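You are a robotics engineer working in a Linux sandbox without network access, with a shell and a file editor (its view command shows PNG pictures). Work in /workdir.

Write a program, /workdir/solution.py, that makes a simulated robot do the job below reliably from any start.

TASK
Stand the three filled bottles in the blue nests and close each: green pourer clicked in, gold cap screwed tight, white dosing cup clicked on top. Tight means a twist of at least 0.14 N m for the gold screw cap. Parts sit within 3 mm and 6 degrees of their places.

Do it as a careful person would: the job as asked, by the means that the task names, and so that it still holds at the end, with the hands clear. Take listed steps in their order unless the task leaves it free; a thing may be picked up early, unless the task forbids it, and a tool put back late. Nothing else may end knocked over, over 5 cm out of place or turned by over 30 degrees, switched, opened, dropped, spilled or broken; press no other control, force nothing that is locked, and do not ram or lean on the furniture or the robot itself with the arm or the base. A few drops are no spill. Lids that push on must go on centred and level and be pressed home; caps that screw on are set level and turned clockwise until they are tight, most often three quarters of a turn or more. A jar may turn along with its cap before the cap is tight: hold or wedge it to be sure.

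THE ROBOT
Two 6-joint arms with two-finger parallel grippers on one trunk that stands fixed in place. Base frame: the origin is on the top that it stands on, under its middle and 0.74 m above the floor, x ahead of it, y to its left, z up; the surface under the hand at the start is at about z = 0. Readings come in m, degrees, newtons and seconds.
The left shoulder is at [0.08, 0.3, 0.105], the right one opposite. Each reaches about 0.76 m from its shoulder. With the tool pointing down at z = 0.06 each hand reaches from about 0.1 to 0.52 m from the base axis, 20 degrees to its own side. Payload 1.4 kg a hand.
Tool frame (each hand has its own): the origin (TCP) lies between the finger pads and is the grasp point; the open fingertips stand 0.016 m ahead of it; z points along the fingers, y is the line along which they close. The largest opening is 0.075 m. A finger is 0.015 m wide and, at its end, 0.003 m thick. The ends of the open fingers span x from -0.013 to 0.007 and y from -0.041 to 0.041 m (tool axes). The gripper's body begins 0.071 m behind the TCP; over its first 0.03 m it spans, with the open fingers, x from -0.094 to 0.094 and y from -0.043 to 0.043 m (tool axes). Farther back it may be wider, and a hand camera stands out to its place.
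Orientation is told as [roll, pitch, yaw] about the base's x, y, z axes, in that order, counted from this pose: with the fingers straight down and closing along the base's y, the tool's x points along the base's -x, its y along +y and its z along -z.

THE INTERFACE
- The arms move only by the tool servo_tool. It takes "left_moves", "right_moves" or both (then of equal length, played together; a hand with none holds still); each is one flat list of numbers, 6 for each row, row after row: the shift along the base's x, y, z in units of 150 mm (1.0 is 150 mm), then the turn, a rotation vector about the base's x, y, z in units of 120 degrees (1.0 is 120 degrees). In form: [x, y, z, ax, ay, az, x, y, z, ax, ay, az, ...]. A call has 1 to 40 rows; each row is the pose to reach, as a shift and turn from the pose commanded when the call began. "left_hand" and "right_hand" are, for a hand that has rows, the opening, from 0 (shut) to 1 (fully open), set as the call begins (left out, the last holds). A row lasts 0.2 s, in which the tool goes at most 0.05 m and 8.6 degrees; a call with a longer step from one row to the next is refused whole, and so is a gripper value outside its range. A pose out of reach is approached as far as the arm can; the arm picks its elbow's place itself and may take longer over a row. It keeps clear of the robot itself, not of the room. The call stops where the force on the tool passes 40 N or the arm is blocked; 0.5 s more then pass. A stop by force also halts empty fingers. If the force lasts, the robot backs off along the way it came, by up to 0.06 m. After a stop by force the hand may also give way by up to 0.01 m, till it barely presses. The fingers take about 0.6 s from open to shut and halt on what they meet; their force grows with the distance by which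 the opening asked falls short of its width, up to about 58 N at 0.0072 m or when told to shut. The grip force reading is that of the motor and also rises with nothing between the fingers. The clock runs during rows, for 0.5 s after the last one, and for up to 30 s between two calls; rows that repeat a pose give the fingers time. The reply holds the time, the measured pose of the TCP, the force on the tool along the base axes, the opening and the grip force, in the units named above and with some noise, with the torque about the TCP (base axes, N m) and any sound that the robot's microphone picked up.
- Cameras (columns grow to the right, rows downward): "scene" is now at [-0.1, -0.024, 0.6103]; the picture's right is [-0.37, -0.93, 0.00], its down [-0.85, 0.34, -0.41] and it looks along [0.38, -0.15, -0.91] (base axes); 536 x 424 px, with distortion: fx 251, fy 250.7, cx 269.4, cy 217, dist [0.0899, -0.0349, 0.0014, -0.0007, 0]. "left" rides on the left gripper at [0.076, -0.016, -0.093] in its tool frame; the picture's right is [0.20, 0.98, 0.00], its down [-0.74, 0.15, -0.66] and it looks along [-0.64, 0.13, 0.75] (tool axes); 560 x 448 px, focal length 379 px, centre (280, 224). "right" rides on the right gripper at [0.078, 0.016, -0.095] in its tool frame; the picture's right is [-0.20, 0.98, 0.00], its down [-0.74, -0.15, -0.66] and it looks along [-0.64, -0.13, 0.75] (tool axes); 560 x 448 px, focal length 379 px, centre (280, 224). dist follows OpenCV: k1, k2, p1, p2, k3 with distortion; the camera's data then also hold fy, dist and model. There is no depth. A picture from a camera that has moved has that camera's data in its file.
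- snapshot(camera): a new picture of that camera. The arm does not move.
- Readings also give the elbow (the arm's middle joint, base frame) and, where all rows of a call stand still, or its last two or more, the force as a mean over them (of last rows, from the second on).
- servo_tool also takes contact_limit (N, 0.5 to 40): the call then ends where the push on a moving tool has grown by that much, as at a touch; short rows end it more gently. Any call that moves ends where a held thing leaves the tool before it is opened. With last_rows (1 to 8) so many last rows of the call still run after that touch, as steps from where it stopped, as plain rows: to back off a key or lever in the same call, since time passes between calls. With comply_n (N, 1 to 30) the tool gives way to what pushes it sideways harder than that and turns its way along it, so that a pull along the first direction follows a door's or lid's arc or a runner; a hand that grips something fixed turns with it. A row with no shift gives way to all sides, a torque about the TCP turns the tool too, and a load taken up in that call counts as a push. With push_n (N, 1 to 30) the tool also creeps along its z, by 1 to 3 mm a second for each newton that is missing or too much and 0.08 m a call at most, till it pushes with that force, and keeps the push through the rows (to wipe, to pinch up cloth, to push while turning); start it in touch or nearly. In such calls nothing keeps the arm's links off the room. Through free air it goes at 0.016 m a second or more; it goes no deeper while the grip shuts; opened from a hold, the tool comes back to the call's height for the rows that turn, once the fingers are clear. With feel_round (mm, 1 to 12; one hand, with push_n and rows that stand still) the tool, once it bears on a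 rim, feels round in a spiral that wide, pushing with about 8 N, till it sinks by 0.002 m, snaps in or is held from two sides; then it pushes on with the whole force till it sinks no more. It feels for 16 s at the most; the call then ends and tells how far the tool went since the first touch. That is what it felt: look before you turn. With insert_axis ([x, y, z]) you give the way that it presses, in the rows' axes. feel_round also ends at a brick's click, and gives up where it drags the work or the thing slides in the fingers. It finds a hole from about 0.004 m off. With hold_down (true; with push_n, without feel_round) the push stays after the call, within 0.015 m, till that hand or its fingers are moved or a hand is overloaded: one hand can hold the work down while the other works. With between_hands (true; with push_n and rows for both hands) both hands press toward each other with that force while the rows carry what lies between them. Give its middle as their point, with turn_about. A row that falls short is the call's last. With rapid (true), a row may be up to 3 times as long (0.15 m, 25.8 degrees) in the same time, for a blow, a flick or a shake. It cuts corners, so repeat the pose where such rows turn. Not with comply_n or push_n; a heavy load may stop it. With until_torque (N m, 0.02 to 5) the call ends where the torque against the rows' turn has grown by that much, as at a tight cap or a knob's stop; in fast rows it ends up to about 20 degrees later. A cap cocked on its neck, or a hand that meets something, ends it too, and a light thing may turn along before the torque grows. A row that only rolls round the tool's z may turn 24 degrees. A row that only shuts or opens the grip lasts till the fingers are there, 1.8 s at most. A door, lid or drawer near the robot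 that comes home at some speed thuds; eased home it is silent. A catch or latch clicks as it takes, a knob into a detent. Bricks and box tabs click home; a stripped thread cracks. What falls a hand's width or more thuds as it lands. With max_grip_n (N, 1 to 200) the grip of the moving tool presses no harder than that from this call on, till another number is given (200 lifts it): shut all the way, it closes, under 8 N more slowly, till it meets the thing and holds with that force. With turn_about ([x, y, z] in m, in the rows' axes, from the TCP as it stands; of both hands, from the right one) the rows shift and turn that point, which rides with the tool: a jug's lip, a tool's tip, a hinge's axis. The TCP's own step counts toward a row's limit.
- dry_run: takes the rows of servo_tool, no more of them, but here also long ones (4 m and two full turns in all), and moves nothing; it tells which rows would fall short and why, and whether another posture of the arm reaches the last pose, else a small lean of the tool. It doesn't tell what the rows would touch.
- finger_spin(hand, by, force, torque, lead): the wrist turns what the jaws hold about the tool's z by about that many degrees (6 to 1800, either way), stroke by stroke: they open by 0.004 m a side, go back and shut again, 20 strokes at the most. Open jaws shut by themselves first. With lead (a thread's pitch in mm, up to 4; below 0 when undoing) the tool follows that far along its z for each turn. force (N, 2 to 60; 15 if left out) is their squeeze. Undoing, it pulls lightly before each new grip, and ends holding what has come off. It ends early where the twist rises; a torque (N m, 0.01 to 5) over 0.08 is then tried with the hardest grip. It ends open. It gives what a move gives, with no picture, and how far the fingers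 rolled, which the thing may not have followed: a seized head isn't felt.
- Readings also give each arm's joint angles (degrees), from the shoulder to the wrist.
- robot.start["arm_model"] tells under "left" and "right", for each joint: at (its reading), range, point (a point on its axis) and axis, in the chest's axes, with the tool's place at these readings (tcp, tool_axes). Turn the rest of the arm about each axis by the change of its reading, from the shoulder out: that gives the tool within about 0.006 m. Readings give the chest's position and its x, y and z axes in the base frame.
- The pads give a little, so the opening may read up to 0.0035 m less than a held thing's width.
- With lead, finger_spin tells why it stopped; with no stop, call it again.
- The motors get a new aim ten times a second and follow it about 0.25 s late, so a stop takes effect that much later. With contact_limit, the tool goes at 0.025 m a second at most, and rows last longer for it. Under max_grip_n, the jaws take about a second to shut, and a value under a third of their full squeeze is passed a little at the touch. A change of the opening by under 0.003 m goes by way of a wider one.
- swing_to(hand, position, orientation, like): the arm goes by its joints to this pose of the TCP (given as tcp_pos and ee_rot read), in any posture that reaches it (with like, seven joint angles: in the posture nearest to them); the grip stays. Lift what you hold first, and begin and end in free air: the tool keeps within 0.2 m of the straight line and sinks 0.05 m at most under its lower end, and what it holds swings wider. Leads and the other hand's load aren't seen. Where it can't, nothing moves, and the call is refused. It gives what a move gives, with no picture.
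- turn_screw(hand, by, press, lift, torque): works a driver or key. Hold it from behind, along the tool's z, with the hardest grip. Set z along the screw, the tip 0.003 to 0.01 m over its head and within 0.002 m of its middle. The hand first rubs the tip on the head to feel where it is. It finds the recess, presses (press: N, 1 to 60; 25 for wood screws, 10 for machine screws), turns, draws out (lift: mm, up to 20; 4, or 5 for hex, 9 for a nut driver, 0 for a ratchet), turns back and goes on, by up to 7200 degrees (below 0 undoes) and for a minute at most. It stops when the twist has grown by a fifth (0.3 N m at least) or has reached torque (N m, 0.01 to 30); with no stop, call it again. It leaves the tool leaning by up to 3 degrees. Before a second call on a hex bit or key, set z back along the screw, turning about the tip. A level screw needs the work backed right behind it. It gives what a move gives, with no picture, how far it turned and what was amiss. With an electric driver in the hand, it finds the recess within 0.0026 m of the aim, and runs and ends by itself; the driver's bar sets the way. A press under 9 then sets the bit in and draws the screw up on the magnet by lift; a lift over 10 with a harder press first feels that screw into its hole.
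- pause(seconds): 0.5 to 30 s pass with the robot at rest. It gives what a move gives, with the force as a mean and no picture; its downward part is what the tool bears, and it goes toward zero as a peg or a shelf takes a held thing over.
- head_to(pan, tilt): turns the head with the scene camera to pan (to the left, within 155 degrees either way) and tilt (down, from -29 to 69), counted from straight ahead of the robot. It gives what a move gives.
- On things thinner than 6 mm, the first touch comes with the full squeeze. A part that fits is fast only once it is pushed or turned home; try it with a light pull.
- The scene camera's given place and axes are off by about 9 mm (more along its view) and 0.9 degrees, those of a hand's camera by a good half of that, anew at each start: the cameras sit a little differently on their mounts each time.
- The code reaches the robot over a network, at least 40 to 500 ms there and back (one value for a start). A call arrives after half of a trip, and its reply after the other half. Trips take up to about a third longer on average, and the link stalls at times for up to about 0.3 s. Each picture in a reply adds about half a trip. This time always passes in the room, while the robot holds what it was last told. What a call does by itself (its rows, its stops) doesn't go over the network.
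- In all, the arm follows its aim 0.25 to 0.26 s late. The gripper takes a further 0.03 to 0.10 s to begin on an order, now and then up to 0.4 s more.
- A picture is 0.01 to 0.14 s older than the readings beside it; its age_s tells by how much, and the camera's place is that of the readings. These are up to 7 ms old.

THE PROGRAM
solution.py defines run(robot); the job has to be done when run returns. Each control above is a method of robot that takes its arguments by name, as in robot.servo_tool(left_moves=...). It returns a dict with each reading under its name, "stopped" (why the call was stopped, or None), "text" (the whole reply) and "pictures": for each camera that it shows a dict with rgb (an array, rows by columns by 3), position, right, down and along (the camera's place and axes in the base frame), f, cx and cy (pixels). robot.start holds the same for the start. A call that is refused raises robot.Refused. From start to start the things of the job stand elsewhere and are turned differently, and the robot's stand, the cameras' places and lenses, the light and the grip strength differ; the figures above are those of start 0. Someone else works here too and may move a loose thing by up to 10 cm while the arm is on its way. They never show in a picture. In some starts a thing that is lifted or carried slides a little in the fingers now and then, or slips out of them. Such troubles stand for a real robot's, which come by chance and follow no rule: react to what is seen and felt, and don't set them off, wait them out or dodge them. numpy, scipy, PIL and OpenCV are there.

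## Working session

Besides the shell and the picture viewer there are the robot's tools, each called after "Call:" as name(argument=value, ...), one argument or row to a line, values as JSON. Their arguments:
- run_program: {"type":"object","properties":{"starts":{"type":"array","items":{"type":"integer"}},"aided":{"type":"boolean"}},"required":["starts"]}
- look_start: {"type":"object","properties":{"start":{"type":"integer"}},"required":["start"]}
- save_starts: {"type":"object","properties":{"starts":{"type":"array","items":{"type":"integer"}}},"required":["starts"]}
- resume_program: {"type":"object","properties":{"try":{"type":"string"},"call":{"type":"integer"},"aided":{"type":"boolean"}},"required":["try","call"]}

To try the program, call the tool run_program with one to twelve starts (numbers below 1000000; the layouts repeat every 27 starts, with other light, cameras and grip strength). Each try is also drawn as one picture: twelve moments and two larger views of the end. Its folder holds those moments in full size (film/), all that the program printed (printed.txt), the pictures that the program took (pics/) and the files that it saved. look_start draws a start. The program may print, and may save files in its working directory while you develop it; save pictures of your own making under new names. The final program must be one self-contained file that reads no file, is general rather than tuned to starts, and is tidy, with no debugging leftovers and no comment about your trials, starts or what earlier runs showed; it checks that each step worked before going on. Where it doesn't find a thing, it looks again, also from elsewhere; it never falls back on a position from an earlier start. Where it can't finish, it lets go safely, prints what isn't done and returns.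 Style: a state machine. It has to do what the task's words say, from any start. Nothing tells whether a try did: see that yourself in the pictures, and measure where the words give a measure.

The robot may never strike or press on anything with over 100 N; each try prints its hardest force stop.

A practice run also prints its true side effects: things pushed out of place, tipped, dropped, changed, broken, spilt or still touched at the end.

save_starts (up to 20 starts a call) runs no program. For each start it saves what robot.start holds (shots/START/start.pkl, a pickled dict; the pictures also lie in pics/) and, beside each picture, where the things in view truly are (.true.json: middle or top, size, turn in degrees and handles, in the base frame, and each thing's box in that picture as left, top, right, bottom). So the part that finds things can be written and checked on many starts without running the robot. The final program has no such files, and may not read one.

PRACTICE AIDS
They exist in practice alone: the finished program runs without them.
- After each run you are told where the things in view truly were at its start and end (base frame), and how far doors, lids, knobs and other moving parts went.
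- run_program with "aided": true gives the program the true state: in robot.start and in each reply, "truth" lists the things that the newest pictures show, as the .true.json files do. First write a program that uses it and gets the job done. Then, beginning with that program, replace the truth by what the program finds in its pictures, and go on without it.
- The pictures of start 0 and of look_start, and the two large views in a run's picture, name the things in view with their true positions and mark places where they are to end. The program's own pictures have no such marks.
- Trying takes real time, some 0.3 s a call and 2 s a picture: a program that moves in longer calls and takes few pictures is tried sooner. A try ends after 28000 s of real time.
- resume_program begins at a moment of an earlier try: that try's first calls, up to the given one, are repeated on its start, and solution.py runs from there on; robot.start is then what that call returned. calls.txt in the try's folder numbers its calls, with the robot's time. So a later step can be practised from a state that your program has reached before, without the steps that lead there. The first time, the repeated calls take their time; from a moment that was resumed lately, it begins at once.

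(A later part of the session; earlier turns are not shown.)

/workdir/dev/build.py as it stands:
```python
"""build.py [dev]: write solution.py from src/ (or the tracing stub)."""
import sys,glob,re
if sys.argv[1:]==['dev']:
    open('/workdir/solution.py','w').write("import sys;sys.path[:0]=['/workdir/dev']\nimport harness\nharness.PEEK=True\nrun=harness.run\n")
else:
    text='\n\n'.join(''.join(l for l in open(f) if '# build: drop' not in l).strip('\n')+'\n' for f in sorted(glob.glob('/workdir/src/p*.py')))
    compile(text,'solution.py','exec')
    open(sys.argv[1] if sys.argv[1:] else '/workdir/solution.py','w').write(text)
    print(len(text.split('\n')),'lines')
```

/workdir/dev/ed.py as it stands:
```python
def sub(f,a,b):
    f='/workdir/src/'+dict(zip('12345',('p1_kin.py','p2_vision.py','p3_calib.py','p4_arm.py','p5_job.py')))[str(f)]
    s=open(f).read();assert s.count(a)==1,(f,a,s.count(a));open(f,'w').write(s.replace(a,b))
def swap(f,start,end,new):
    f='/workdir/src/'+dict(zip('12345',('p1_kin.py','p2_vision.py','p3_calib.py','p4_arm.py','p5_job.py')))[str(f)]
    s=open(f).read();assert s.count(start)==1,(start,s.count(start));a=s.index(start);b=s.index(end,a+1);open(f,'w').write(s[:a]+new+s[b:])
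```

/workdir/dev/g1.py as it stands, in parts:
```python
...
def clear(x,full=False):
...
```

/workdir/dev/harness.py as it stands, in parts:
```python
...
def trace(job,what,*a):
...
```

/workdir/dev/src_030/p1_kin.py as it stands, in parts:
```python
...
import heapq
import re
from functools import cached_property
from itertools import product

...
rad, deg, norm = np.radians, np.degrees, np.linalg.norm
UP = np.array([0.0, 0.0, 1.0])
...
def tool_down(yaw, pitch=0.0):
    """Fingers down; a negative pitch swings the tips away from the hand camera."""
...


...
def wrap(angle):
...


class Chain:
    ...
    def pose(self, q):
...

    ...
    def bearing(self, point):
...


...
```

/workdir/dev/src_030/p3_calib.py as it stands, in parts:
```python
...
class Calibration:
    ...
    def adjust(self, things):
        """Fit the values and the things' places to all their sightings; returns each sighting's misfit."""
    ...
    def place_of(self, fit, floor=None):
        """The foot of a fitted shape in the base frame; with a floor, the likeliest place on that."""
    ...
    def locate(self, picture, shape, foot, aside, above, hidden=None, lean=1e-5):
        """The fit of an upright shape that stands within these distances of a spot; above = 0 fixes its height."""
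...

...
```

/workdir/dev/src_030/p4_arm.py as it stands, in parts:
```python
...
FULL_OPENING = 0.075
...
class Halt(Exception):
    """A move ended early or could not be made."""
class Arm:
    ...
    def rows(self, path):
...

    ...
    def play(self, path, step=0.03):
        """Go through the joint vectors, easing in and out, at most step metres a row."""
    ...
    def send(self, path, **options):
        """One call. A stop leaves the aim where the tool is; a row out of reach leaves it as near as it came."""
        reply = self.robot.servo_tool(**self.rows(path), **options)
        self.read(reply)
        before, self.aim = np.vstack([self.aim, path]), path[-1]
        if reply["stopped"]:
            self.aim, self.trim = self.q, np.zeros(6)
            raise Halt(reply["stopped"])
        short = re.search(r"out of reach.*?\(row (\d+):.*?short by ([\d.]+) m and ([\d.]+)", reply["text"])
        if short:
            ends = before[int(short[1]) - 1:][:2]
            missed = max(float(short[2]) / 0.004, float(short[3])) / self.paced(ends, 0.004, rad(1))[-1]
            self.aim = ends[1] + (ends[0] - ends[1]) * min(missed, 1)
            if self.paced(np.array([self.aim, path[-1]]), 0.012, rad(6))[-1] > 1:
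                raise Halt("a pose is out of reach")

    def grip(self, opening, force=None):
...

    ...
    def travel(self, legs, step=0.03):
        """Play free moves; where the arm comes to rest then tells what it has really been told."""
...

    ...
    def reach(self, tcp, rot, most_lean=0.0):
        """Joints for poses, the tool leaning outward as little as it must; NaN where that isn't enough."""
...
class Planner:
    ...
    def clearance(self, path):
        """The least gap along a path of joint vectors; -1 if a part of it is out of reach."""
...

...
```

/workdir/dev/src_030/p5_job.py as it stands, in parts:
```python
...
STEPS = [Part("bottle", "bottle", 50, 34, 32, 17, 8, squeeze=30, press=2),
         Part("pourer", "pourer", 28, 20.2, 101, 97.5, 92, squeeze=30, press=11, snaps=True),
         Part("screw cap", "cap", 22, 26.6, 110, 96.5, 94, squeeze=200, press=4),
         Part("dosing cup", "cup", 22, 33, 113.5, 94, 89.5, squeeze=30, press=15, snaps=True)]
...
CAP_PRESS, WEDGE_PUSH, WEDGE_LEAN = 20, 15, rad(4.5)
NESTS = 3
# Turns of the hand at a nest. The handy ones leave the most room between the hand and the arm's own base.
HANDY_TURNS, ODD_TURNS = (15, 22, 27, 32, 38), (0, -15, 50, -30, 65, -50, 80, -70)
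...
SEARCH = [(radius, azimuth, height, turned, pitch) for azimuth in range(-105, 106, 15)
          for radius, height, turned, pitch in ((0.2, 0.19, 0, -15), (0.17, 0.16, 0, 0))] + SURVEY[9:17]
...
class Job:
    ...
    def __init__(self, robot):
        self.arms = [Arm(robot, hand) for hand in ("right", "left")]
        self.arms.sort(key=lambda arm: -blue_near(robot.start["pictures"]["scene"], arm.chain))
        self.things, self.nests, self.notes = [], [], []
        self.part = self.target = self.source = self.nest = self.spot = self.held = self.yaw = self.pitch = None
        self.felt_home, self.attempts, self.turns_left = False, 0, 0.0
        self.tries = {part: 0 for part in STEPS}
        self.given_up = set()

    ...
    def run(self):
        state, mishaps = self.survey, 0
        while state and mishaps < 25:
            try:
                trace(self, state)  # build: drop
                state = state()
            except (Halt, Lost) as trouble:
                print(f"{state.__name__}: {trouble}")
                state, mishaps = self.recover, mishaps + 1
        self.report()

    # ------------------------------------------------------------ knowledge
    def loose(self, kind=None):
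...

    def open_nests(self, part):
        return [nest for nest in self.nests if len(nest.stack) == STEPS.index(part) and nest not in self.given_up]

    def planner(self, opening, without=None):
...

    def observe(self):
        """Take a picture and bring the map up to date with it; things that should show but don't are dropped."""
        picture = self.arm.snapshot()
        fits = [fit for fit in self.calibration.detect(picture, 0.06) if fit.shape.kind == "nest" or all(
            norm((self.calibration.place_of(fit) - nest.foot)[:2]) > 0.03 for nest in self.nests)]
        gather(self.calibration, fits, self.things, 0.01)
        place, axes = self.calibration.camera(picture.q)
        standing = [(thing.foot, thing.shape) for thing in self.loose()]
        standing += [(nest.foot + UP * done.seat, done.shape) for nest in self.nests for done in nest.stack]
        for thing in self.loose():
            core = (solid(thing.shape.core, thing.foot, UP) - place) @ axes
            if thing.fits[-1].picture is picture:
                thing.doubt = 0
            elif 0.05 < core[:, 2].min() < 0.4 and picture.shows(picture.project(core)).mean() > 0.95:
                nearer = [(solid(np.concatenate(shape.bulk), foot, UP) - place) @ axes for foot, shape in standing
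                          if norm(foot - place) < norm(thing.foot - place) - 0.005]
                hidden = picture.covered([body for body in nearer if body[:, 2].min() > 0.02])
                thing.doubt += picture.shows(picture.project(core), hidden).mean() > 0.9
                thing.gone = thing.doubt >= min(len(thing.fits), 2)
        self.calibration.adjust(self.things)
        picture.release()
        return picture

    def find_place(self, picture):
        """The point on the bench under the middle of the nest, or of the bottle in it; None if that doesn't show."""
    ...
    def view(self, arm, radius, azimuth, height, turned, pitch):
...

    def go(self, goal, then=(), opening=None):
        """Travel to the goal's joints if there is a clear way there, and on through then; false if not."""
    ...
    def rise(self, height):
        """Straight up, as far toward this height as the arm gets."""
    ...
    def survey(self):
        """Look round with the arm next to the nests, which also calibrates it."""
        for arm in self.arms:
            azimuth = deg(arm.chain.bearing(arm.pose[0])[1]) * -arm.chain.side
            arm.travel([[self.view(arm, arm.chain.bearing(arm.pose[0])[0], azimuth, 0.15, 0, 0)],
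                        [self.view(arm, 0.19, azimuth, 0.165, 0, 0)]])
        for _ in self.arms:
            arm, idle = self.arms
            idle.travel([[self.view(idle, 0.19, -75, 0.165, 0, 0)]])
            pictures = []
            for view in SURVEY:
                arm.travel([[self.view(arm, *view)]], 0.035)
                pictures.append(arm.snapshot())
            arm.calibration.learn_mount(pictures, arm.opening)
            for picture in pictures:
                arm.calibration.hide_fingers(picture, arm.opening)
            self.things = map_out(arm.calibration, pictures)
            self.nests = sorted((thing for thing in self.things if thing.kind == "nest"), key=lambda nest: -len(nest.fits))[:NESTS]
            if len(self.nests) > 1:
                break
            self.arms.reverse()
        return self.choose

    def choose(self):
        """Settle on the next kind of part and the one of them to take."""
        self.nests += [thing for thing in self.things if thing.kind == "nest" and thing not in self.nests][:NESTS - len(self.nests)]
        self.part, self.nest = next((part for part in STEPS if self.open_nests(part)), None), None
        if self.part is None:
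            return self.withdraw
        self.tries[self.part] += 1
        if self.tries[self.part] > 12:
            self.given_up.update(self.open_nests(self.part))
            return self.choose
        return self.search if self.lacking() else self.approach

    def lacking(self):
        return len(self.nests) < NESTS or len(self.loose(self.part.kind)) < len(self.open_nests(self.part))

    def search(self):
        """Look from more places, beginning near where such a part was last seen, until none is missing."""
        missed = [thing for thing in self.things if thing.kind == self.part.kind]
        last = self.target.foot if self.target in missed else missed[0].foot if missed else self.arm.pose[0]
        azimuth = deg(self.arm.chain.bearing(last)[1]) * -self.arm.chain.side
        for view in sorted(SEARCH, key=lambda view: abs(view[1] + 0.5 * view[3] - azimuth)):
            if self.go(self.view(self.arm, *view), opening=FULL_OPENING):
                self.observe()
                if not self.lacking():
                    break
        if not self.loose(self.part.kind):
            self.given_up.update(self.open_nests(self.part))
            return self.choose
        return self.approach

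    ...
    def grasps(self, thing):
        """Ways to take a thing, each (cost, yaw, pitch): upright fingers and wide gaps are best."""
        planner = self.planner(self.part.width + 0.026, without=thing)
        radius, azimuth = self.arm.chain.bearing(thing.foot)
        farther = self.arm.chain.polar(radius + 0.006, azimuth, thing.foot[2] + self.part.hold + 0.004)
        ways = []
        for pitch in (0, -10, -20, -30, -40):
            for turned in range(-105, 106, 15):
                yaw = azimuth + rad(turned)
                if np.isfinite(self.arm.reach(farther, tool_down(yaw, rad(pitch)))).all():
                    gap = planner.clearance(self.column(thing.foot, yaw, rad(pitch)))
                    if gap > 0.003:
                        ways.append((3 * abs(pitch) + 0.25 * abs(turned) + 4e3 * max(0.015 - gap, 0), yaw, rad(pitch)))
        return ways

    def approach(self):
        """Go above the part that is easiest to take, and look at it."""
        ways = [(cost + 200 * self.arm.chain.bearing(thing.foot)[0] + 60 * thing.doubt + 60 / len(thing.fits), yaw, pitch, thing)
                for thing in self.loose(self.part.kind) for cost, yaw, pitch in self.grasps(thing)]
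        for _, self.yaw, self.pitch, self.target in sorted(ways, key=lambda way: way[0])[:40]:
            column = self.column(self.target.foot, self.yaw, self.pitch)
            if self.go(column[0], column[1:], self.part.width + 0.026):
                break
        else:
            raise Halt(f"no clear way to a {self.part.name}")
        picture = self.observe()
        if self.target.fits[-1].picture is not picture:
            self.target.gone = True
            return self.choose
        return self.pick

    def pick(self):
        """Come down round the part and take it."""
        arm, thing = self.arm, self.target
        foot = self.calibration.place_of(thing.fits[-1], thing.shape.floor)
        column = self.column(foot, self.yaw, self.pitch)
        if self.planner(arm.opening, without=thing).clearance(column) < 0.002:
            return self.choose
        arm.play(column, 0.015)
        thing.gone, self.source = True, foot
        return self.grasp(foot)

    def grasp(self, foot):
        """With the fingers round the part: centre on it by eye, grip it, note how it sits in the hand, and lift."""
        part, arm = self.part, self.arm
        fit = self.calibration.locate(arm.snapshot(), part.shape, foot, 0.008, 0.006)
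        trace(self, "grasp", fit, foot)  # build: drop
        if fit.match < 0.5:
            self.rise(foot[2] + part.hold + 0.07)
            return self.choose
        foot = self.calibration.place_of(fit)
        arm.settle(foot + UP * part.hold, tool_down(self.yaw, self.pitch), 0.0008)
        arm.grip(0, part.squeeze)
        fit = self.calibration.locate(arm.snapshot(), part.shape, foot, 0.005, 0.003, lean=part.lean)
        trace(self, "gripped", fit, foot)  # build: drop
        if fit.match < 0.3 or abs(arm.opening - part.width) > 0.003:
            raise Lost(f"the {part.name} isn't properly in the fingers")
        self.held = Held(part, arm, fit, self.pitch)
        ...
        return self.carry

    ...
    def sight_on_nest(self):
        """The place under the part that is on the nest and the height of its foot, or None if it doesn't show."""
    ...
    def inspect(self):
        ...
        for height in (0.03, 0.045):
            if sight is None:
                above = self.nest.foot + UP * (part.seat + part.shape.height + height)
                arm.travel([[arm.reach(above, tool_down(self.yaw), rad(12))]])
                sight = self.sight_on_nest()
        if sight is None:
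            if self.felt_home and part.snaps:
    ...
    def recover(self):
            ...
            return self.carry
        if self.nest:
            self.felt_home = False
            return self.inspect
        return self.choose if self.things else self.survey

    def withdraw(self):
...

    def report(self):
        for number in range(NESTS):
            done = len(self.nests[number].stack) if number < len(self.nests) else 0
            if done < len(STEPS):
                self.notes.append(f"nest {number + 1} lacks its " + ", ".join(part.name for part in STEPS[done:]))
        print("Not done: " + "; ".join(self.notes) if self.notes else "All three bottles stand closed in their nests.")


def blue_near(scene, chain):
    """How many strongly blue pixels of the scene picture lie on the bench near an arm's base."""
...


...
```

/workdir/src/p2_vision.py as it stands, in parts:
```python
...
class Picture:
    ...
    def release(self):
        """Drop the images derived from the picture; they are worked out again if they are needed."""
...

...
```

```bash
cd /workdir/dev && export OMP_NUM_THREADS=1 && cat > e2.py <<'E'
from ed import *
sub(1,"import re\n","import re\nfrom contextlib import suppress\n")
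sub(4,"""        reply = self.robot.servo_tool(**self.rows(path), **options)
""","""        try:
            reply = self.robot.servo_tool(**self.rows(path), **options)
        except self.robot.Refused as refusal:
            raise Halt(str(refusal)) from refusal
""")
sub(5,"NESTS = 3\n","NESTS, MOST_MISHAPS = 3, 25\n")
sub(5,"""        self.things, self.nests, self.notes = [], [], []
""","""        self.things, self.nests, self.ways_tried = [], [], []
""")
swap(5,"""        state, mishaps = self.survey, 0
""","""        self.report()""","""        state, mishaps = self.survey, 0
        while state and mishaps <= MOST_MISHAPS:
            try:
                trace(self, state)  # build: drop
                state = state()
            except (Halt, Lost, np.linalg.LinAlgError) as trouble:
                print(f"{state.__name__}: {trouble}")
                mishaps += 1
                state = self.recover if mishaps < MOST_MISHAPS else self.abandon
""")
sub(5,"""    def open_nests(self, part):""","""    def confirmed(self):
        \"\"\"The loose parts of the kind in question that have shown in more than one picture.\"\"\"
        return [thing for thing in self.loose(self.part.kind) if len(thing.fits) > 1]

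    def lacking(self):
        return len(self.nests) < NESTS or len(self.confirmed()) < len(self.open_nests(self.part))

    def open_nests(self, part):""")
sub(5,"""    def lacking(self):
        return len(self.nests) < NESTS or len(self.loose(self.part.kind)) < len(self.open_nests(self.part))

""","")
sub(5,"""        self.calibration.adjust(self.things)
        picture.release()
""","""        self.calibration.adjust(self.things)
        self.nests += [thing for thing in self.things
                       if thing.kind == "nest" and len(thing.fits) > 1 and thing not in self.nests][:NESTS - len(self.nests)]
        picture.release()
""")
sub(5,"""        self.nests += [thing for thing in self.things if thing.kind == "nest" and thing not in self.nests][:NESTS - len(self.nests)]
""","")
sub(5,"idle.travel([[self.view(idle, 0.19, -75, 0.165, 0, 0)]])","idle.travel([[self.view(idle, radius, -75, 0.165, 0, 0)] for radius in (0.19, 0.26)])")
swap(5,"""        missed = [thing for thing in self.things if thing.kind == self.part.kind]
""","""        for view in sorted(SEARCH""","""        hints = [thing for thing in self.things if thing.kind == self.part.kind and thing not in self.confirmed()]
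        last = max(hints, key=lambda thing: (thing is self.target, not thing.gone)).foot if hints else self.arm.pose[0]
        azimuth = deg(self.arm.chain.bearing(last)[1]) * -self.arm.chain.side
""")
swap(5,"""        \"\"\"Ways to take a thing, each""","""        planner = self.planner(self.part.width + 0.026, without=thing)""",
"""        \"\"\"Ways to take a thing, each (cost, yaw, pitch): upright fingers, wide gaps and new directions are best.\"\"\"
""")
sub(5,"""                    if gap > 0.003:
                        ways.append((3 * abs(pitch) + 0.25 * abs(turned) + 4e3 * max(0.015 - gap, 0), yaw, rad(pitch)))
""","""                    tried = sum(norm(foot - thing.foot) < 0.02 and abs(wrap(old - yaw)) < rad(20) for foot, old in self.ways_tried)
                    if gap > 0.003:
                        ways.append((3 * abs(pitch) + 0.25 * abs(turned) + 4e3 * max(0.015 - gap, 0) + 40 * tried, yaw, rad(pitch)))
""")
swap(5,"    def approach(self):","    def grasp(self, foot):",'''    def approach(self):
        """Go above the part that is easiest to take, and look at it."""
        calibration, part = self.calibration, self.part
        ways = [(cost + 200 * self.arm.chain.bearing(thing.foot)[0] + 60 * thing.doubt + 60 / len(thing.fits), yaw, pitch, thing)
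                for thing in self.confirmed() or self.loose(part.kind) for cost, yaw, pitch in self.grasps(thing)]
        for _, self.yaw, self.pitch, self.target in sorted(ways, key=lambda way: way[0])[:40]:
            column = self.column(self.target.foot, self.yaw, self.pitch)
            if self.go(column[0], column[1:], part.width + 0.026):
                break
        else:
            self.ways_tried += [(thing.foot, yaw) for _, yaw, _, thing in ways]
            raise Halt(f"no clear way to a {part.name}")
        thing, picture = self.target, self.observe()
        self.ways_tried.append((thing.foot, self.yaw))
        if thing.fits[-1].picture is picture:
            self.source = calibration.place_of(thing.fits[-1], part.shape.floor)
            return self.pick
        moved = any(other.fits[-1].picture is picture and norm(other.foot - thing.foot) < 0.03 for other in self.loose(part.kind))
        fit = calibration.locate(picture, thing.shape, thing.foot, 0.012, 0.015)
        trace(self, "faint", moved, fit.match)  # build: drop
        if fit.match > 0.5 and not moved:
            self.source = calibration.place_of(fit)
            return self.pick
        thing.gone = True
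        return self.choose

    def pick(self):
        """Come down round the part and take it."""
        column = self.column(self.source, self.yaw, self.pitch)
        if self.planner(self.arm.opening, without=self.target).clearance(column) < 0.002:
            return self.choose
        self.arm.play(column, 0.015)
        self.target.gone = True
        return self.grasp(self.source)

''')
sub(5,"""            if sight is None:
                above = self.nest.foot + UP * (part.seat + part.shape.height + height)
                arm.travel([[arm.reach(above, tool_down(self.yaw), rad(12))]])
                sight = self.sight_on_nest()
""","""            if sight is None:
                above = self.nest.foot + UP * (part.seat + part.shape.height + height)
                arm.travel([[arm.reach(above, tool_down(self.yaw), rad(12))]])
                sight = self.sight_on_nest()
""")
sub(5,"""        if self.nest:
            self.felt_home = False
            return self.inspect
        return self.choose if self.things else self.survey
""","""        if self.nest and norm((arm.pose[0] - self.nest.foot)[:2]) < 0.04:
            self.felt_home = False
            return self.inspect
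        return self.choose if self.things else self.survey

    def abandon(self):
        \"\"\"Too much has gone wrong: lower what the hand holds until it touches down, let go and get clear.\"\"\"
        arm = self.arm
        if self.held:
            tcp, rot = arm.pose
            with suppress(Halt):
                arm.send(arm.reach(tcp - np.outer(np.linspace(0, self.held.height, 20), UP), rot, rad(12)), contact_limit=4)
            self.held = None
        arm.grip(FULL_OPENING)
        self.rise(0.15)
        return self.withdraw
""")
swap(5,"    def report(self):","def blue_near",'''    def report(self):
        done = [len(nest.stack) for nest in self.nests] + [0] * (NESTS - len(self.nests))
        lacks = [f"nest {number} lacks its " + ", ".join(part.name for part in STEPS[count:])
                 for number, count in enumerate(done, 1) if count < len(STEPS)]
        print("Not done: " + "; ".join(lacks) if lacks else "All three bottles stand closed in their nests.")


''')
E
python e2.py && cd .. && python dev/build.py /tmp/x.py && python dev/build.py dev; cat dev/summ.py; cat dev/tr.sh
```

```text
1527 lines
"""compact summary of traces: python summ.py 023"""
import sys,glob,re,os
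for d in sorted(sum((glob.glob(f'/workdir/runs/{a}*') for a in sys.argv[1:]),[])):
    if not os.path.exists(d+'/trace.txt'):continue
    L=open(d+'/trace.txt').read().split('\n');o='';turns=[];rel=None;kind='';notes=[]
    for l in L:
        m=re.search(r'== (\w+) (\w*)',l)
        if m:
            st,k=m.groups();k=dict(bottle='B',pourer='P',screw='C',dosing='D').get(k,'')
            if st=='pick':
                o+=' '+k;rel=None
                if k=='C':turns.append(0)
            o+=dict(search='[search]',set_down='[down]',recover='[rec]',press_home='[poke]').get(st,'');first=True
        elif ' gripped ' in l:
            p=re.search(r'pitch (-?\d+)',l)[1];o+='' if p in('0','-0') else f'({p})'
        elif ' wiggled ' in l:o+='w'
        elif ' align ' in l:
            if not first and not prev_align:o+='^'
            first=False
        elif ' turned ' in l:
            m=re.search(r'T rel (\d+)',l)
            if m:
                r=int(m[1])
                if rel is not None:turns[-1]+=(r-rel+45)%360-45
                rel=r
            if 'side 9' in l:o+='s'
        elif ' halt ' in l:o+='T'
        elif l.startswith('!!') or l.startswith('  File') or 'Error' in l:notes.append(l[:170])
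        if ' target ' not in l:prev_align=' align ' in l
    print(os.path.basename(d),re.sub(r's{4,}',lambda m:f's{len(m[0])}',o),'turn',turns if any(turns) else '')
    for n in notes[:8]+notes[8:][-1:]:
        if 'All three' not in n:print('    ',n)
#!/bin/bash
# tr.sh RUN FROM TO [pattern to drop]
awk -v a=$2 -v b=$3 '$1+0==$1{n=$1} n>=a&&n<=b' /workdir/runs/$1/trace.txt | grep -vE "${4:-target}" | sed 's/  */ /g;s/\[ /[/g' | cut -c1-200
```

```bash
cd /workdir/dev && export OMP_NUM_THREADS=1 && cat > e3.py <<'E'
from ed import *
sub(5,"""            self.ways_tried += [(thing.foot, yaw) for _, yaw, _, thing in ways]
""","")
sub(5,"""        self.ways_tried.append((thing.foot, self.yaw))
""","")
sub(5,"""            column = self.column(self.target.foot, self.yaw, self.pitch)
            if self.go(""","""            self.ways_tried.append((self.target.foot, self.yaw))
            column = self.column(self.target.foot, self.yaw, self.pitch)
            if self.go(""")
E
python e3.py && cd .. && python dev/build.py /tmp/x.py && python dev/build.py dev
```

```text
1526 lines
```

Call:
run_program(
  starts=[53,52,80,54,55,56,57,58,59,62,70,76],
  aided=true,
)

```text
start 53: the program ran to its end; ended at 1074 s after 741 calls; force stops 0; side effects: none; picture: runs/032_start53/film.png
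truly, at the start (base frame, m): filled amber bottle middle [0.25, -0.016, 0.047], turned -40.0 degrees; filled amber bottle middle [0.08, 0.139, 0.047], turned -158.0 degrees; filled amber bottle middle [0.161, -0.003, 0.047], turned -88.0 degrees; green pourer middle [0.157, -0.446, 0.013], turned 180.0 degrees; gold screw cap middle [0.223, -0.446, 0.016], turned 180.0 degrees; white dosing cup middle [0.289, -0.446, 0.017], turned 180.0 degrees; green pourer middle [0.157, -0.512, 0.013], turned 180.0 degrees; gold screw cap middle [0.223, -0.512, 0.016], turned 180.0 degrees; white dosing cup middle [0.289, -0.512, 0.017], turned 180.0 degrees; green pourer middle [0.157, -0.578, 0.013], turned 180.0 degrees; gold screw cap middle [0.223, -0.578, 0.016], turned 180.0 degrees; white dosing cup middle [0.289, -0.578, 0.017], turned 180.0 degrees; grey closure tray middle [0.223, -0.512, 0.006], turned -90.0 degrees; leaflet middle [0.396, -0.074, 0.133], turned -92.0 degrees
truly, at the end (base frame, m): filled amber bottle middle [0.195, -0.199, 0.055], turned -69.0 degrees; filled amber bottle middle [0.195, -0.1, 0.055], turned 134.0 degrees; filled amber bottle middle [0.195, -0.299, 0.055], turned 155.0 degrees; white dosing cup middle [0.195, -0.299, 0.103], turned -145.0 degrees; white dosing cup middle [0.195, -0.199, 0.103], turned -110.0 degrees; white dosing cup middle [0.195, -0.1, 0.103], turned -84.0 degrees; grey closure tray middle [0.223, -0.512, 0.006], turned -90.0 degrees
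All three bottles stand closed in their nests.

start 52: the program ran to its end; ended at 1210 s after 777 calls; force stops 0; side effects: none; picture: runs/032_start52/film.png
truly, at the start (base frame, m): filled amber bottle middle [0.02, -0.474, 0.047], turned 102.0 degrees; filled amber bottle middle [0.116, -0.537, 0.047], turned 68.0 degrees; filled amber bottle middle [0.291, -0.412, 0.047], turned 106.0 degrees; green pourer middle [0.246, -0.048, 0.013], turned -16.0 degrees; gold screw cap middle [0.182, -0.029, 0.016], turned -16.0 degrees; white dosing cup middle [0.119, -0.011, 0.017], turned -16.0 degrees; green pourer middle [0.264, 0.016, 0.013], turned -16.0 degrees; gold screw cap middle [0.201, 0.034, 0.016], turned -16.0 degrees; white dosing cup middle [0.137, 0.052, 0.017], turned -16.0 degrees; green pourer middle [0.282, 0.079, 0.013], turned -16.0 degrees; gold screw cap middle [0.219, 0.098, 0.016], turned -16.0 degrees; white dosing cup middle [0.155, 0.116, 0.017], turned -16.0 degrees; grey closure tray middle [0.201, 0.034, 0.006], turned 74.0 degrees
truly, at the end (base frame, m): filled amber bottle middle [0.154, -0.15, 0.055], turned -114.0 degrees; filled amber bottle middle [0.155, -0.25, 0.055], turned 159.0 degrees; filled amber bottle middle [0.155, -0.35, 0.055], turned 89.0 degrees; white dosing cup middle [0.155, -0.25, 0.103], turned -85.0 degrees; white dosing cup middle [0.155, -0.35, 0.103], turned -136.0 degrees; white dosing cup middle [0.154, -0.15, 0.103], turned -51.0 degrees; leaflet middle [-0.145, -0.378, 0.133], turned 96.0 degrees
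tighten: a pose is out of reach
tighten: a pose is out of reach
All three bottles stand closed in their nests.

start 80: the program ran to its end; ended at 1211 s after 907 calls; force stops 0; side effects: none; picture: runs/032_start80/film.png
truly, at the start (base frame, m): filled amber bottle middle [0.25, -0.016, 0.047], turned -40.0 degrees; filled amber bottle middle [0.08, 0.139, 0.047], turned -158.0 degrees; filled amber bottle middle [0.161, -0.003, 0.047], turned -88.0 degrees; green pourer middle [0.157, -0.446, 0.013], turned 180.0 degrees; gold screw cap middle [0.223, -0.446, 0.016], turned 180.0 degrees; white dosing cup middle [0.289, -0.446, 0.017], turned 180.0 degrees; green pourer middle [0.157, -0.512, 0.013], turned 180.0 degrees; gold screw cap middle [0.223, -0.512, 0.016], turned 180.0 degrees; white dosing cup middle [0.289, -0.512, 0.017], turned 180.0 degrees; green pourer middle [0.157, -0.578, 0.013], turned 180.0 degrees; gold screw cap middle [0.223, -0.578, 0.016], turned 180.0 degrees; white dosing cup middle [0.289, -0.578, 0.017], turned 180.0 degrees; grey closure tray middle [0.223, -0.512, 0.006], turned -90.0 degrees; leaflet middle [0.396, -0.074, 0.133], turned -92.0 degrees
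truly, at the end (base frame, m): filled amber bottle middle [0.194, -0.1, 0.055], turned 134.0 degrees; filled amber bottle middle [0.195, -0.3, 0.055], turned 155.0 degrees; white dosing cup middle [0.195, -0.3, 0.103], turned -145.0 degrees; white dosing cup middle [0.194, -0.1, 0.103], turned -84.0 degrees; grey closure tray middle [0.223, -0.512, 0.006], turned -90.0 degrees
All three bottles stand closed in their nests.

start 54: the program ran to its end; ended at 1048 s after 761 calls; force stops 0; side effects: none; picture: runs/032_start54/film.png
truly, at the start (base frame, m): filled amber bottle middle [0.254, 0.073, 0.047], turned -89.0 degrees; filled amber bottle middle [0.192, 0.159, 0.047], turned -102.0 degrees; filled amber bottle middle [0.096, 0.071, 0.047], turned -64.0 degrees; green pourer middle [0.178, -0.485, 0.013], turned -173.0 degrees; gold screw cap middle [0.244, -0.477, 0.016], turned -173.0 degrees; white dosing cup middle [0.309, -0.469, 0.017], turned -173.0 degrees; green pourer middle [0.186, -0.55, 0.013], turned -173.0 degrees; gold screw cap middle [0.252, -0.543, 0.016], turned -173.0 degrees; white dosing cup middle [0.317, -0.535, 0.017], turned -173.0 degrees; green pourer middle [0.194, -0.616, 0.013], turned -173.0 degrees; gold screw cap middle [0.26, -0.608, 0.016], turned -173.0 degrees; white dosing cup middle [0.325, -0.6, 0.017], turned -173.0 degrees; grey closure tray middle [0.252, -0.543, 0.006], turned -83.0 degrees
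truly, at the end (base frame, m): filled amber bottle middle [0.194, -0.2, 0.055], turned -137.0 degrees; filled amber bottle middle [0.195, -0.1, 0.055], turned -47.0 degrees; filled amber bottle middle [0.196, -0.3, 0.055], turned -155.0 degrees; white dosing cup middle [0.196, -0.3, 0.103], turned -140.0 degrees; white dosing cup middle [0.194, -0.2, 0.103], turned -111.0 degrees; white dosing cup middle [0.195, -0.1, 0.103], turned -84.0 degrees; grey closure tray middle [0.252, -0.543, 0.006], turned -83.0 degrees; leaflet middle [0.437, -0.156, 0.133], turned -84.0 degrees
All three bottles stand closed in their nests.

start 55: the program ran to its end; ended at 1135 s after 741 calls; force stops 0; side effects: none; picture: runs/032_start55/film.png
truly, at the start (base frame, m): filled amber bottle middle [0.29, 0.414, 0.047], turned -71.0 degrees; filled amber bottle middle [0.059, 0.435, 0.047], turned -105.0 degrees; filled amber bottle middle [0.135, 0.42, 0.047], turned -114.0 degrees; green pourer middle [0.129, -0.052, 0.013], turned -168.0 degrees; gold screw cap middle [0.194, -0.039, 0.016], turned -168.0 degrees; white dosing cup middle [0.258, -0.025, 0.017], turned -168.0 degrees; green pourer middle [0.142, -0.117, 0.013], turned -168.0 degrees; gold screw cap middle [0.207, -0.103, 0.016], turned -168.0 degrees; white dosing cup middle [0.272, -0.09, 0.017], turned -168.0 degrees; green pourer middle [0.156, -0.181, 0.013], turned -168.0 degrees; gold screw cap middle [0.22, -0.168, 0.016], turned -168.0 degrees; white dosing cup middle [0.285, -0.155, 0.017], turned -168.0 degrees; leaflet middle [0.492, 0.105, 0.133], turned -94.0 degrees; grey closure tray middle [0.207, -0.103, 0.006], turned -78.0 degrees
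truly, at the end (base frame, m): filled amber bottle middle [0.194, 0.2, 0.055], turned -112.0 degrees; filled amber bottle middle [0.195, 0.1, 0.055], turned 93.0 degrees; filled amber bottle middle [0.195, 0.3, 0.055], turned -114.0 degrees; white dosing cup middle [0.195, 0.3, 0.103], turned -92.0 degrees; white dosing cup middle [0.194, 0.2, 0.103], turned -127.0 degrees; white dosing cup middle [0.195, 0.1, 0.103], turned -41.0 degrees; syrup bottle middle [0.145, -0.855, 0.048], turned -10.0 degrees; syrup bottle middle [0.07, -0.855, 0.048], turned -150.0 degrees; syrup bottle middle [0.22, -0.855, 0.048], turned -175.0 degrees; syrup bottle middle [0.07, -0.93, 0.048], turned -55.0 degrees; syrup bottle middle [0.22, -0.93, 0.048], turned -115.0 degrees
All three bottles stand closed in their nests.
call 253 heard: pop

start 56: the program ran to its end; ended at 1131 s after 702 calls; force stops 0; side effects: none; picture: runs/032_start56/film.png
truly, at the start (base frame, m): filled amber bottle middle [0.204, 0.061, 0.047], turned -53.0 degrees; filled amber bottle middle [0.268, 0.142, 0.047], turned -97.0 degrees; filled amber bottle middle [0.118, -0.03, 0.047], turned -58.0 degrees; green pourer middle [0.038, -0.507, 0.013], turned -161.0 degrees; gold screw cap middle [0.101, -0.486, 0.016], turned -161.0 degrees; green pourer middle [0.059, -0.57, 0.013], turned -161.0 degrees; gold screw cap middle [0.122, -0.549, 0.016], turned -161.0 degrees; white dosing cup middle [0.185, -0.528, 0.017], turned -161.0 degrees; green pourer middle [0.08, -0.632, 0.013], turned -161.0 degrees; gold screw cap middle [0.143, -0.611, 0.016], turned -161.0 degrees; white dosing cup middle [0.205, -0.591, 0.017], turned -161.0 degrees; leaflet middle [0.487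, -0.145, 0.133], turned -93.0 degrees; grey closure tray middle [0.122, -0.549, 0.006], turned -71.0 degrees
truly, at the end (base frame, m): filled amber bottle middle [0.195, -0.2, 0.055], turned -102.0 degrees; filled amber bottle middle [0.195, -0.099, 0.055], turned -23.0 degrees; filled amber bottle middle [0.194, -0.3, 0.055], turned -161.0 degrees; white dosing cup middle [0.194, -0.3, 0.103], turned -120.0 degrees; white dosing cup middle [0.195, -0.2, 0.103], turned -81.0 degrees; white dosing cup middle [0.195, -0.099, 0.103], turned -62.0 degrees; grey closure tray middle [0.122, -0.549, 0.006], turned -71.0 degrees
All three bottles stand closed in their nests.

start 57: the program ran to its end; ended at 1024 s after 703 calls; force stops 0; side effects: none; picture: runs/032_start57/film.png
truly, at the start (base frame, m): filled amber bottle middle [0.117, -0.085, 0.047], turned -105.0 degrees; filled amber bottle middle [0.184, 0.056, 0.047], turned -162.0 degrees; filled amber bottle middle [0.104, 0.022, 0.047], turned -103.0 degrees; green pourer middle [0.14, -0.459, 0.013], turned 145.0 degrees; gold screw cap middle [0.194, -0.497, 0.016], turned 145.0 degrees; white dosing cup middle [0.249, -0.534, 0.017], turned 145.0 degrees; green pourer middle [0.103, -0.513, 0.013], turned 145.0 degrees; gold screw cap middle [0.157, -0.551, 0.016], turned 145.0 degrees; white dosing cup middle [0.211, -0.589, 0.017], turned 145.0 degrees; green pourer middle [0.065, -0.568, 0.013], turned 145.0 degrees; gold screw cap middle [0.119, -0.605, 0.016], turned 145.0 degrees; white dosing cup middle [0.173, -0.643, 0.017], turned 145.0 degrees; grey closure tray middle [0.157, -0.551, 0.006], turned -125.0 degrees
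truly, at the end (base frame, m): filled amber bottle middle [0.195, -0.2, 0.055], turned 151.0 degrees; filled amber bottle middle [0.195, -0.1, 0.055], turned -143.0 degrees; white dosing cup middle [0.195, -0.2, 0.103], turned -110.0 degrees; white dosing cup middle [0.195, -0.1, 0.103], turned -98.0 degrees; grey closure tray middle [0.157, -0.551, 0.006], turned -125.0 degrees; leaflet middle [0.46, -0.266, 0.133], turned -80.0 degrees
All three bottles stand closed in their nests.

start 58: the program ran to its end; ended at 1269 s after 722 calls; force stops 0; side effects: none; picture: runs/032_start58/film.png
truly, at the start (base frame, m): filled amber bottle middle [0.211, 0.037, 0.047], turned -82.0 degrees; filled amber bottle middle [0.198, 0.142, 0.047], turned -96.0 degrees; filled amber bottle middle [0.087, 0.045, 0.047], turned -54.0 degrees; green pourer middle [0.092, -0.506, 0.013], turned -168.0 degrees; gold screw cap middle [0.157, -0.492, 0.016], turned -168.0 degrees; white dosing cup middle [0.221, -0.478, 0.017], turned -168.0 degrees; green pourer middle [0.106, -0.57, 0.013], turned -168.0 degrees; gold screw cap middle [0.171, -0.556, 0.016], turned -168.0 degrees; white dosing cup middle [0.235, -0.542, 0.017], turned -168.0 degrees; green pourer middle [0.12, -0.635, 0.013], turned -168.0 degrees; gold screw cap middle [0.185, -0.621, 0.016], turned -168.0 degrees; white dosing cup middle [0.249, -0.607, 0.017], turned -168.0 degrees; grey closure tray middle [0.171, -0.556, 0.006], turned -78.0 degrees
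truly, at the end (base frame, m): filled amber bottle middle [0.194, -0.1, 0.055], turned -68.0 degrees; filled amber bottle middle [0.195, -0.2, 0.055], turned -115.0 degrees; white dosing cup middle [0.195, -0.2, 0.103], turned -85.0 degrees; white dosing cup middle [0.194, -0.1, 0.103], turned -63.0 degrees; grey closure tray middle [0.171, -0.556, 0.006], turned -78.0 degrees; leaflet middle [0.449, -0.181, 0.133], turned -86.0 degrees
All three bottles stand closed in their nests.

start 59: the program ran to its end; ended at 1255 s after 739 calls; force stops 0; side effects: none; picture: runs/032_start59/film.png
truly, at the start (base frame, m): filled amber bottle middle [0.207, -0.051, 0.047], turned -91.0 degrees; filled amber bottle middle [0.178, 0.099, 0.047], turned -124.0 degrees; filled amber bottle middle [0.051, -0.076, 0.047], turned -91.0 degrees; green pourer middle [0.059, -0.508, 0.013], turned 169.0 degrees; gold screw cap middle [0.124, -0.52, 0.016], turned 169.0 degrees; green pourer middle [0.047, -0.573, 0.013], turned 169.0 degrees; gold screw cap middle [0.111, -0.585, 0.016], turned 169.0 degrees; white dosing cup middle [0.176, -0.597, 0.017], turned 169.0 degrees; green pourer middle [0.034, -0.637, 0.013], turned 169.0 degrees; gold screw cap middle [0.099, -0.65, 0.016], turned 169.0 degrees; white dosing cup middle [0.164, -0.662, 0.017], turned 169.0 degrees; leaflet middle [0.407, -0.288, 0.133], turned -92.0 degrees; grey closure tray middle [0.111, -0.585, 0.006], turned -101.0 degrees
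truly, at the end (base frame, m): filled amber bottle middle [0.195, -0.349, 0.055], turned 178.0 degrees; filled amber bottle middle [0.195, -0.25, 0.055], turned 156.0 degrees; filled amber bottle middle [0.195, -0.151, 0.055], turned -67.0 degrees; white dosing cup middle [0.195, -0.349, 0.103], turned -167.0 degrees; white dosing cup middle [0.195, -0.25, 0.103], turned -121.0 degrees; white dosing cup middle [0.195, -0.151, 0.103], turned -87.0 degrees; grey closure tray middle [0.111, -0.585, 0.006], turned -101.0 degrees; leaflet middle [0.407, -0.288, 0.133], turned -92.0 degrees
All three bottles stand closed in their nests.

start 62: the program ran to its end; ended at 1047 s after 743 calls; force stops 0; side effects: none; picture: runs/032_start62/film.png
truly, at the start (base frame, m): filled amber bottle middle [0.025, -0.504, 0.047], turned 75.0 degrees; filled amber bottle middle [0.275, -0.607, 0.047], turned 89.0 degrees; filled amber bottle middle [0.349, -0.472, 0.047], turned 103.0 degrees; green pourer middle [0.267, -0.049, 0.013], turned -28.0 degrees; gold screw cap middle [0.209, -0.018, 0.016], turned -28.0 degrees; white dosing cup middle [0.15, 0.013, 0.017], turned -28.0 degrees; green pourer middle [0.298, 0.009, 0.013], turned -28.0 degrees; gold screw cap middle [0.24, 0.04, 0.016], turned -28.0 degrees; white dosing cup middle [0.182, 0.071, 0.017], turned -28.0 degrees; green pourer middle [0.329, 0.067, 0.013], turned -28.0 degrees; gold screw cap middle [0.271, 0.099, 0.016], turned -28.0 degrees; white dosing cup middle [0.213, 0.13, 0.017], turned -28.0 degrees; grey closure tray middle [0.24, 0.04, 0.006], turned 62.0 degrees
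truly, at the end (base frame, m): filled amber bottle middle [0.154, -0.25, 0.055], turned 179.0 degrees; filled amber bottle middle [0.155, -0.151, 0.055], turned 179.0 degrees; filled amber bottle middle [0.155, -0.35, 0.055], turned 88.0 degrees; white dosing cup middle [0.154, -0.25, 0.103], turned -92.0 degrees; white dosing cup middle [0.155, -0.35, 0.103], turned -152.0 degrees; white dosing cup middle [0.155, -0.151, 0.103], turned -26.0 degrees; syrup bottle middle [0.13, 0.805, 0.048], turned 5.0 degrees; syrup bottle middle [0.205, 0.805, 0.048], turned 170.0 degrees; syrup bottle middle [0.28, 0.805, 0.048], turned 30.0 degrees; syrup bottle middle [0.13, 0.88, 0.048], turned 65.0 degrees; syrup bottle middle [0.205, 0.88, 0.048], turned 100.0 degrees; syrup bottle middle [0.28, 0.88, 0.048], turned 125.0 degrees; leaflet middle [-0.148, -0.253, 0.133], turned 91.0 degrees
All three bottles stand closed in their nests.

start 70: the program ran to its end; ended at 1090 s after 778 calls; force stops 0; side effects: none; picture: runs/032_start70/film.png
truly, at the start (base frame, m): filled amber bottle middle [0.15, 0.018, 0.047], turned 132.0 degrees; filled amber bottle middle [0.046, -0.093, 0.047], turned 41.0 degrees; filled amber bottle middle [0.33, 0.002, 0.047], turned 99.0 degrees; green pourer middle [0.292, 0.544, 0.013], turned 16.0 degrees; gold screw cap middle [0.228, 0.526, 0.016], turned 16.0 degrees; white dosing cup middle [0.164, 0.508, 0.017], turned 16.0 degrees; green pourer middle [0.274, 0.607, 0.013], turned 16.0 degrees; gold screw cap middle [0.21, 0.59, 0.016], turned 16.0 degrees; white dosing cup middle [0.147, 0.572, 0.017], turned 16.0 degrees; green pourer middle [0.256, 0.671, 0.013], turned 16.0 degrees; gold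 screw cap middle [0.193, 0.653, 0.016], turned 16.0 degrees; white dosing cup middle [0.129, 0.636, 0.017], turned 16.0 degrees; grey closure tray middle [0.21, 0.59, 0.006], turned 106.0 degrees
truly, at the end (base frame, m): filled amber bottle middle [0.155, 0.249, 0.055], turned -161.0 degrees; filled amber bottle middle [0.156, 0.151, 0.055], turned 111.0 degrees; filled amber bottle middle [0.155, 0.35, 0.055], turned -158.0 degrees; white dosing cup middle [0.155, 0.249, 0.103], turned -62.0 degrees; white dosing cup middle [0.155, 0.35, 0.103], turned -13.0 degrees; white dosing cup middle [0.156, 0.151, 0.103], turned -108.0 degrees; grey closure tray middle [0.21, 0.59, 0.006], turned 106.0 degrees; leaflet middle [-0.144, 0.338, 0.133], turned 98.0 degrees; blue keeper plate middle [0.075, -0.88, 0.02], turned 94.0 degrees
All three bottles stand closed in their nests.

start 76: the program ran to its end; ended at 1158 s after 733 calls; force stops 0; side effects: none; picture: runs/032_start76/film.png
truly, at the start (base frame, m): filled amber bottle middle [0.277, 0.053, 0.047], turned -94.0 degrees; filled amber bottle middle [0.282, 0.15, 0.047], turned -92.0 degrees; filled amber bottle middle [0.151, -0.012, 0.047], turned -48.0 degrees; green pourer middle [0.075, -0.445, 0.013], turned -170.0 degrees; gold screw cap middle [0.14, -0.434, 0.016], turned -170.0 degrees; white dosing cup middle [0.205, -0.422, 0.017], turned -170.0 degrees; green pourer middle [0.087, -0.51, 0.013], turned -170.0 degrees; gold screw cap middle [0.152, -0.499, 0.016], turned -170.0 degrees; white dosing cup middle [0.216, -0.487, 0.017], turned -170.0 degrees; green pourer middle [0.098, -0.575, 0.013], turned -170.0 degrees; gold screw cap middle [0.163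, -0.564, 0.016], turned -170.0 degrees; white dosing cup middle [0.228, -0.552, 0.017], turned -170.0 degrees; grey closure tray middle [0.152, -0.499, 0.006], turned -80.0 degrees
truly, at the end (base frame, m): filled amber bottle middle [0.195, -0.2, 0.055], turned -134.0 degrees; filled amber bottle middle [0.194, -0.099, 0.055], turned -114.0 degrees; white dosing cup middle [0.195, -0.2, 0.103], turned -101.0 degrees; white dosing cup middle [0.194, -0.099, 0.103], turned -74.0 degrees; grey closure tray middle [0.152, -0.499, 0.006], turned -80.0 degrees; leaflet middle [0.46, -0.21, 0.133], turned -84.0 degrees
All three bottles stand closed in their nests.
```

```bash
cd /workdir/dev && python summ.py 032; grep -h faint ../runs/032*/trace.txt; ./tr.sh 032_start55 232 262
```

```text
032_start52 [search] B B B P P P Csss[rec]sTsTs Csss[rec]sTsTs CsssTsTs Dw D Dw turn [540, 539, 541]
     !! tighten: a pose is out of reach
     !! tighten: a pose is out of reach
032_start53 [search] B B B(-30)ww P P P CwsssTsTs CwsssTsTs CsssTsTs D D D turn [541, 541, 540]
032_start54 [search] B B B P P P CwwsssTsTs CsssTsTs CsssTsTs Dww^ Dw Dw turn [540, 540, 540]
032_start55  B B B P P P(-10) CsssTsTs CwsssTsTs[search] CwwsssTsTs D Dww^w Dw turn [541, 540, 540]
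     !! call 253 heard: pop
032_start56 [search] B B B P P P CsssTsTs CsssTsTs CsssTsTs D D D turn [540, 540, 540]
032_start57  B B B P P P CsssTsTs CsssTsTs CsssTsTs D D D turn [540, 541, 540]
032_start58 [search] B B B P P P CsssTsTs CsssTsTs CsssTsTs D D D turn [540, 539, 540]
032_start59  B B B P P P CsssTsTs Cs4TsTs CsssTsTs D D D turn [539, 541, 540]
032_start62  B B B P P Pw Cws4TsTs Cs4TsTs CsssTsTs D D Dw turn [540, 540, 540]
032_start70  B B B P P P Cs4TsTs Cs4TsTs Cww^s4TsTs Dww^ D D turn [540, 540, 540]
032_start76 [search] B B B(-20) P P P Cs4TsTs Cws4TsTs Cs4TsTs D D D turn [540, 541, 541]
032_start80 [search] B B B(-30) P[search] P P CsssTsTs CsssTsTs CwsssTsTs D Dww^ Dw turn [540, 539, 540]
 484   733   faint (False, 0.0)
 349   429   faint (False, 0.0)
 233 337 gripped m1.00 s0.61 moved [0.9 1.3 0.8] in tool [4.7 1.4 26.3] op 0.0205 yaw 30 pitch -10 r 0.488
 234 340 == carry pourer tcp[151.8 -181.1 107.3] bottle0 pourer0 cap3 cup3
 238 348 == insert pourer tcp[188. 100.3 139.4] bottle0 pourer0 cap3 cup3
 239 348 align m0.98 err [0.5 2.1 9.1] held [3.8 0.5 26. ] ax[-9.9 0. ] yaw 15 r 0.237 z 113.2 T[pourer [0.192, 0.1, 0.122] yaw-162 tilt2 z0.112]
 244 353 align m0.98 err [0.4 -1.5 -0.4] held [3.8 0.5 26. ] ax[-9.9 0. ] yaw 15 r 0.238 z 103.8 T[pourer [0.196, 0.102, 0.113] yaw-162 tilt1 z0.103]
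 248 356 align m0.96 err [-0.1 0.4 -0. ] held [3.7 0.4 26. ] ax[-9.9 0. ] yaw 15 r 0.238 z 104.1 T[pourer [0.195, 0.101, 0.113] yaw-162 tilt1 z0.103]
 249 358 lower 96.5 foot 98.3 off[0.1 -0.9] F[0.3 -0.6 0.2] snaps 2
 250 359 lower 92.0 foot 94.0 off[0. -1.4] F[0.6 0.2 0.7] snaps 2
 251 360 lower 91.0 foot 93.5 off[-0.5 -1.6] F[0.5 0.3 1.5] snaps 2
 252 363 pressed 11.0 foot 92.8 off[-0. -1.1] F[0.4 -0.2 8.8] snaps 3
 253 364 pressed 11.0 foot 92.7 off[-0. -1.1] F[1.5 0.5 11. ] snaps 3
 254 366 pressed 0.0 foot 93.9 off[-0.8 -0.8] F[0.4 0.2 0.9] snaps 3
 255 367 == inspect pourer tcp[189. 99.9 120. ] bottle0 pourer0 cap3 cup3
 257 369 mounted m1.00 [-0.1 -0.1 92.8] own [0.1 -0.2 92.7] T[pourer [0.194, 0.1, 0.102] yaw-162 tilt0 z0.093]
 257 369 == choose pourer tcp[189.1 97.8 137.2] bottle0 pourer0 cap3 cup3
 257 369 == approach screw cap tcp[189.1 97.8 137.2] bottle0 pourer0 cap3 cup3
 262 377 == pick screw cap tcp[189.5 -36.5 85.4] bottle0 pourer0 cap3 cup3
```

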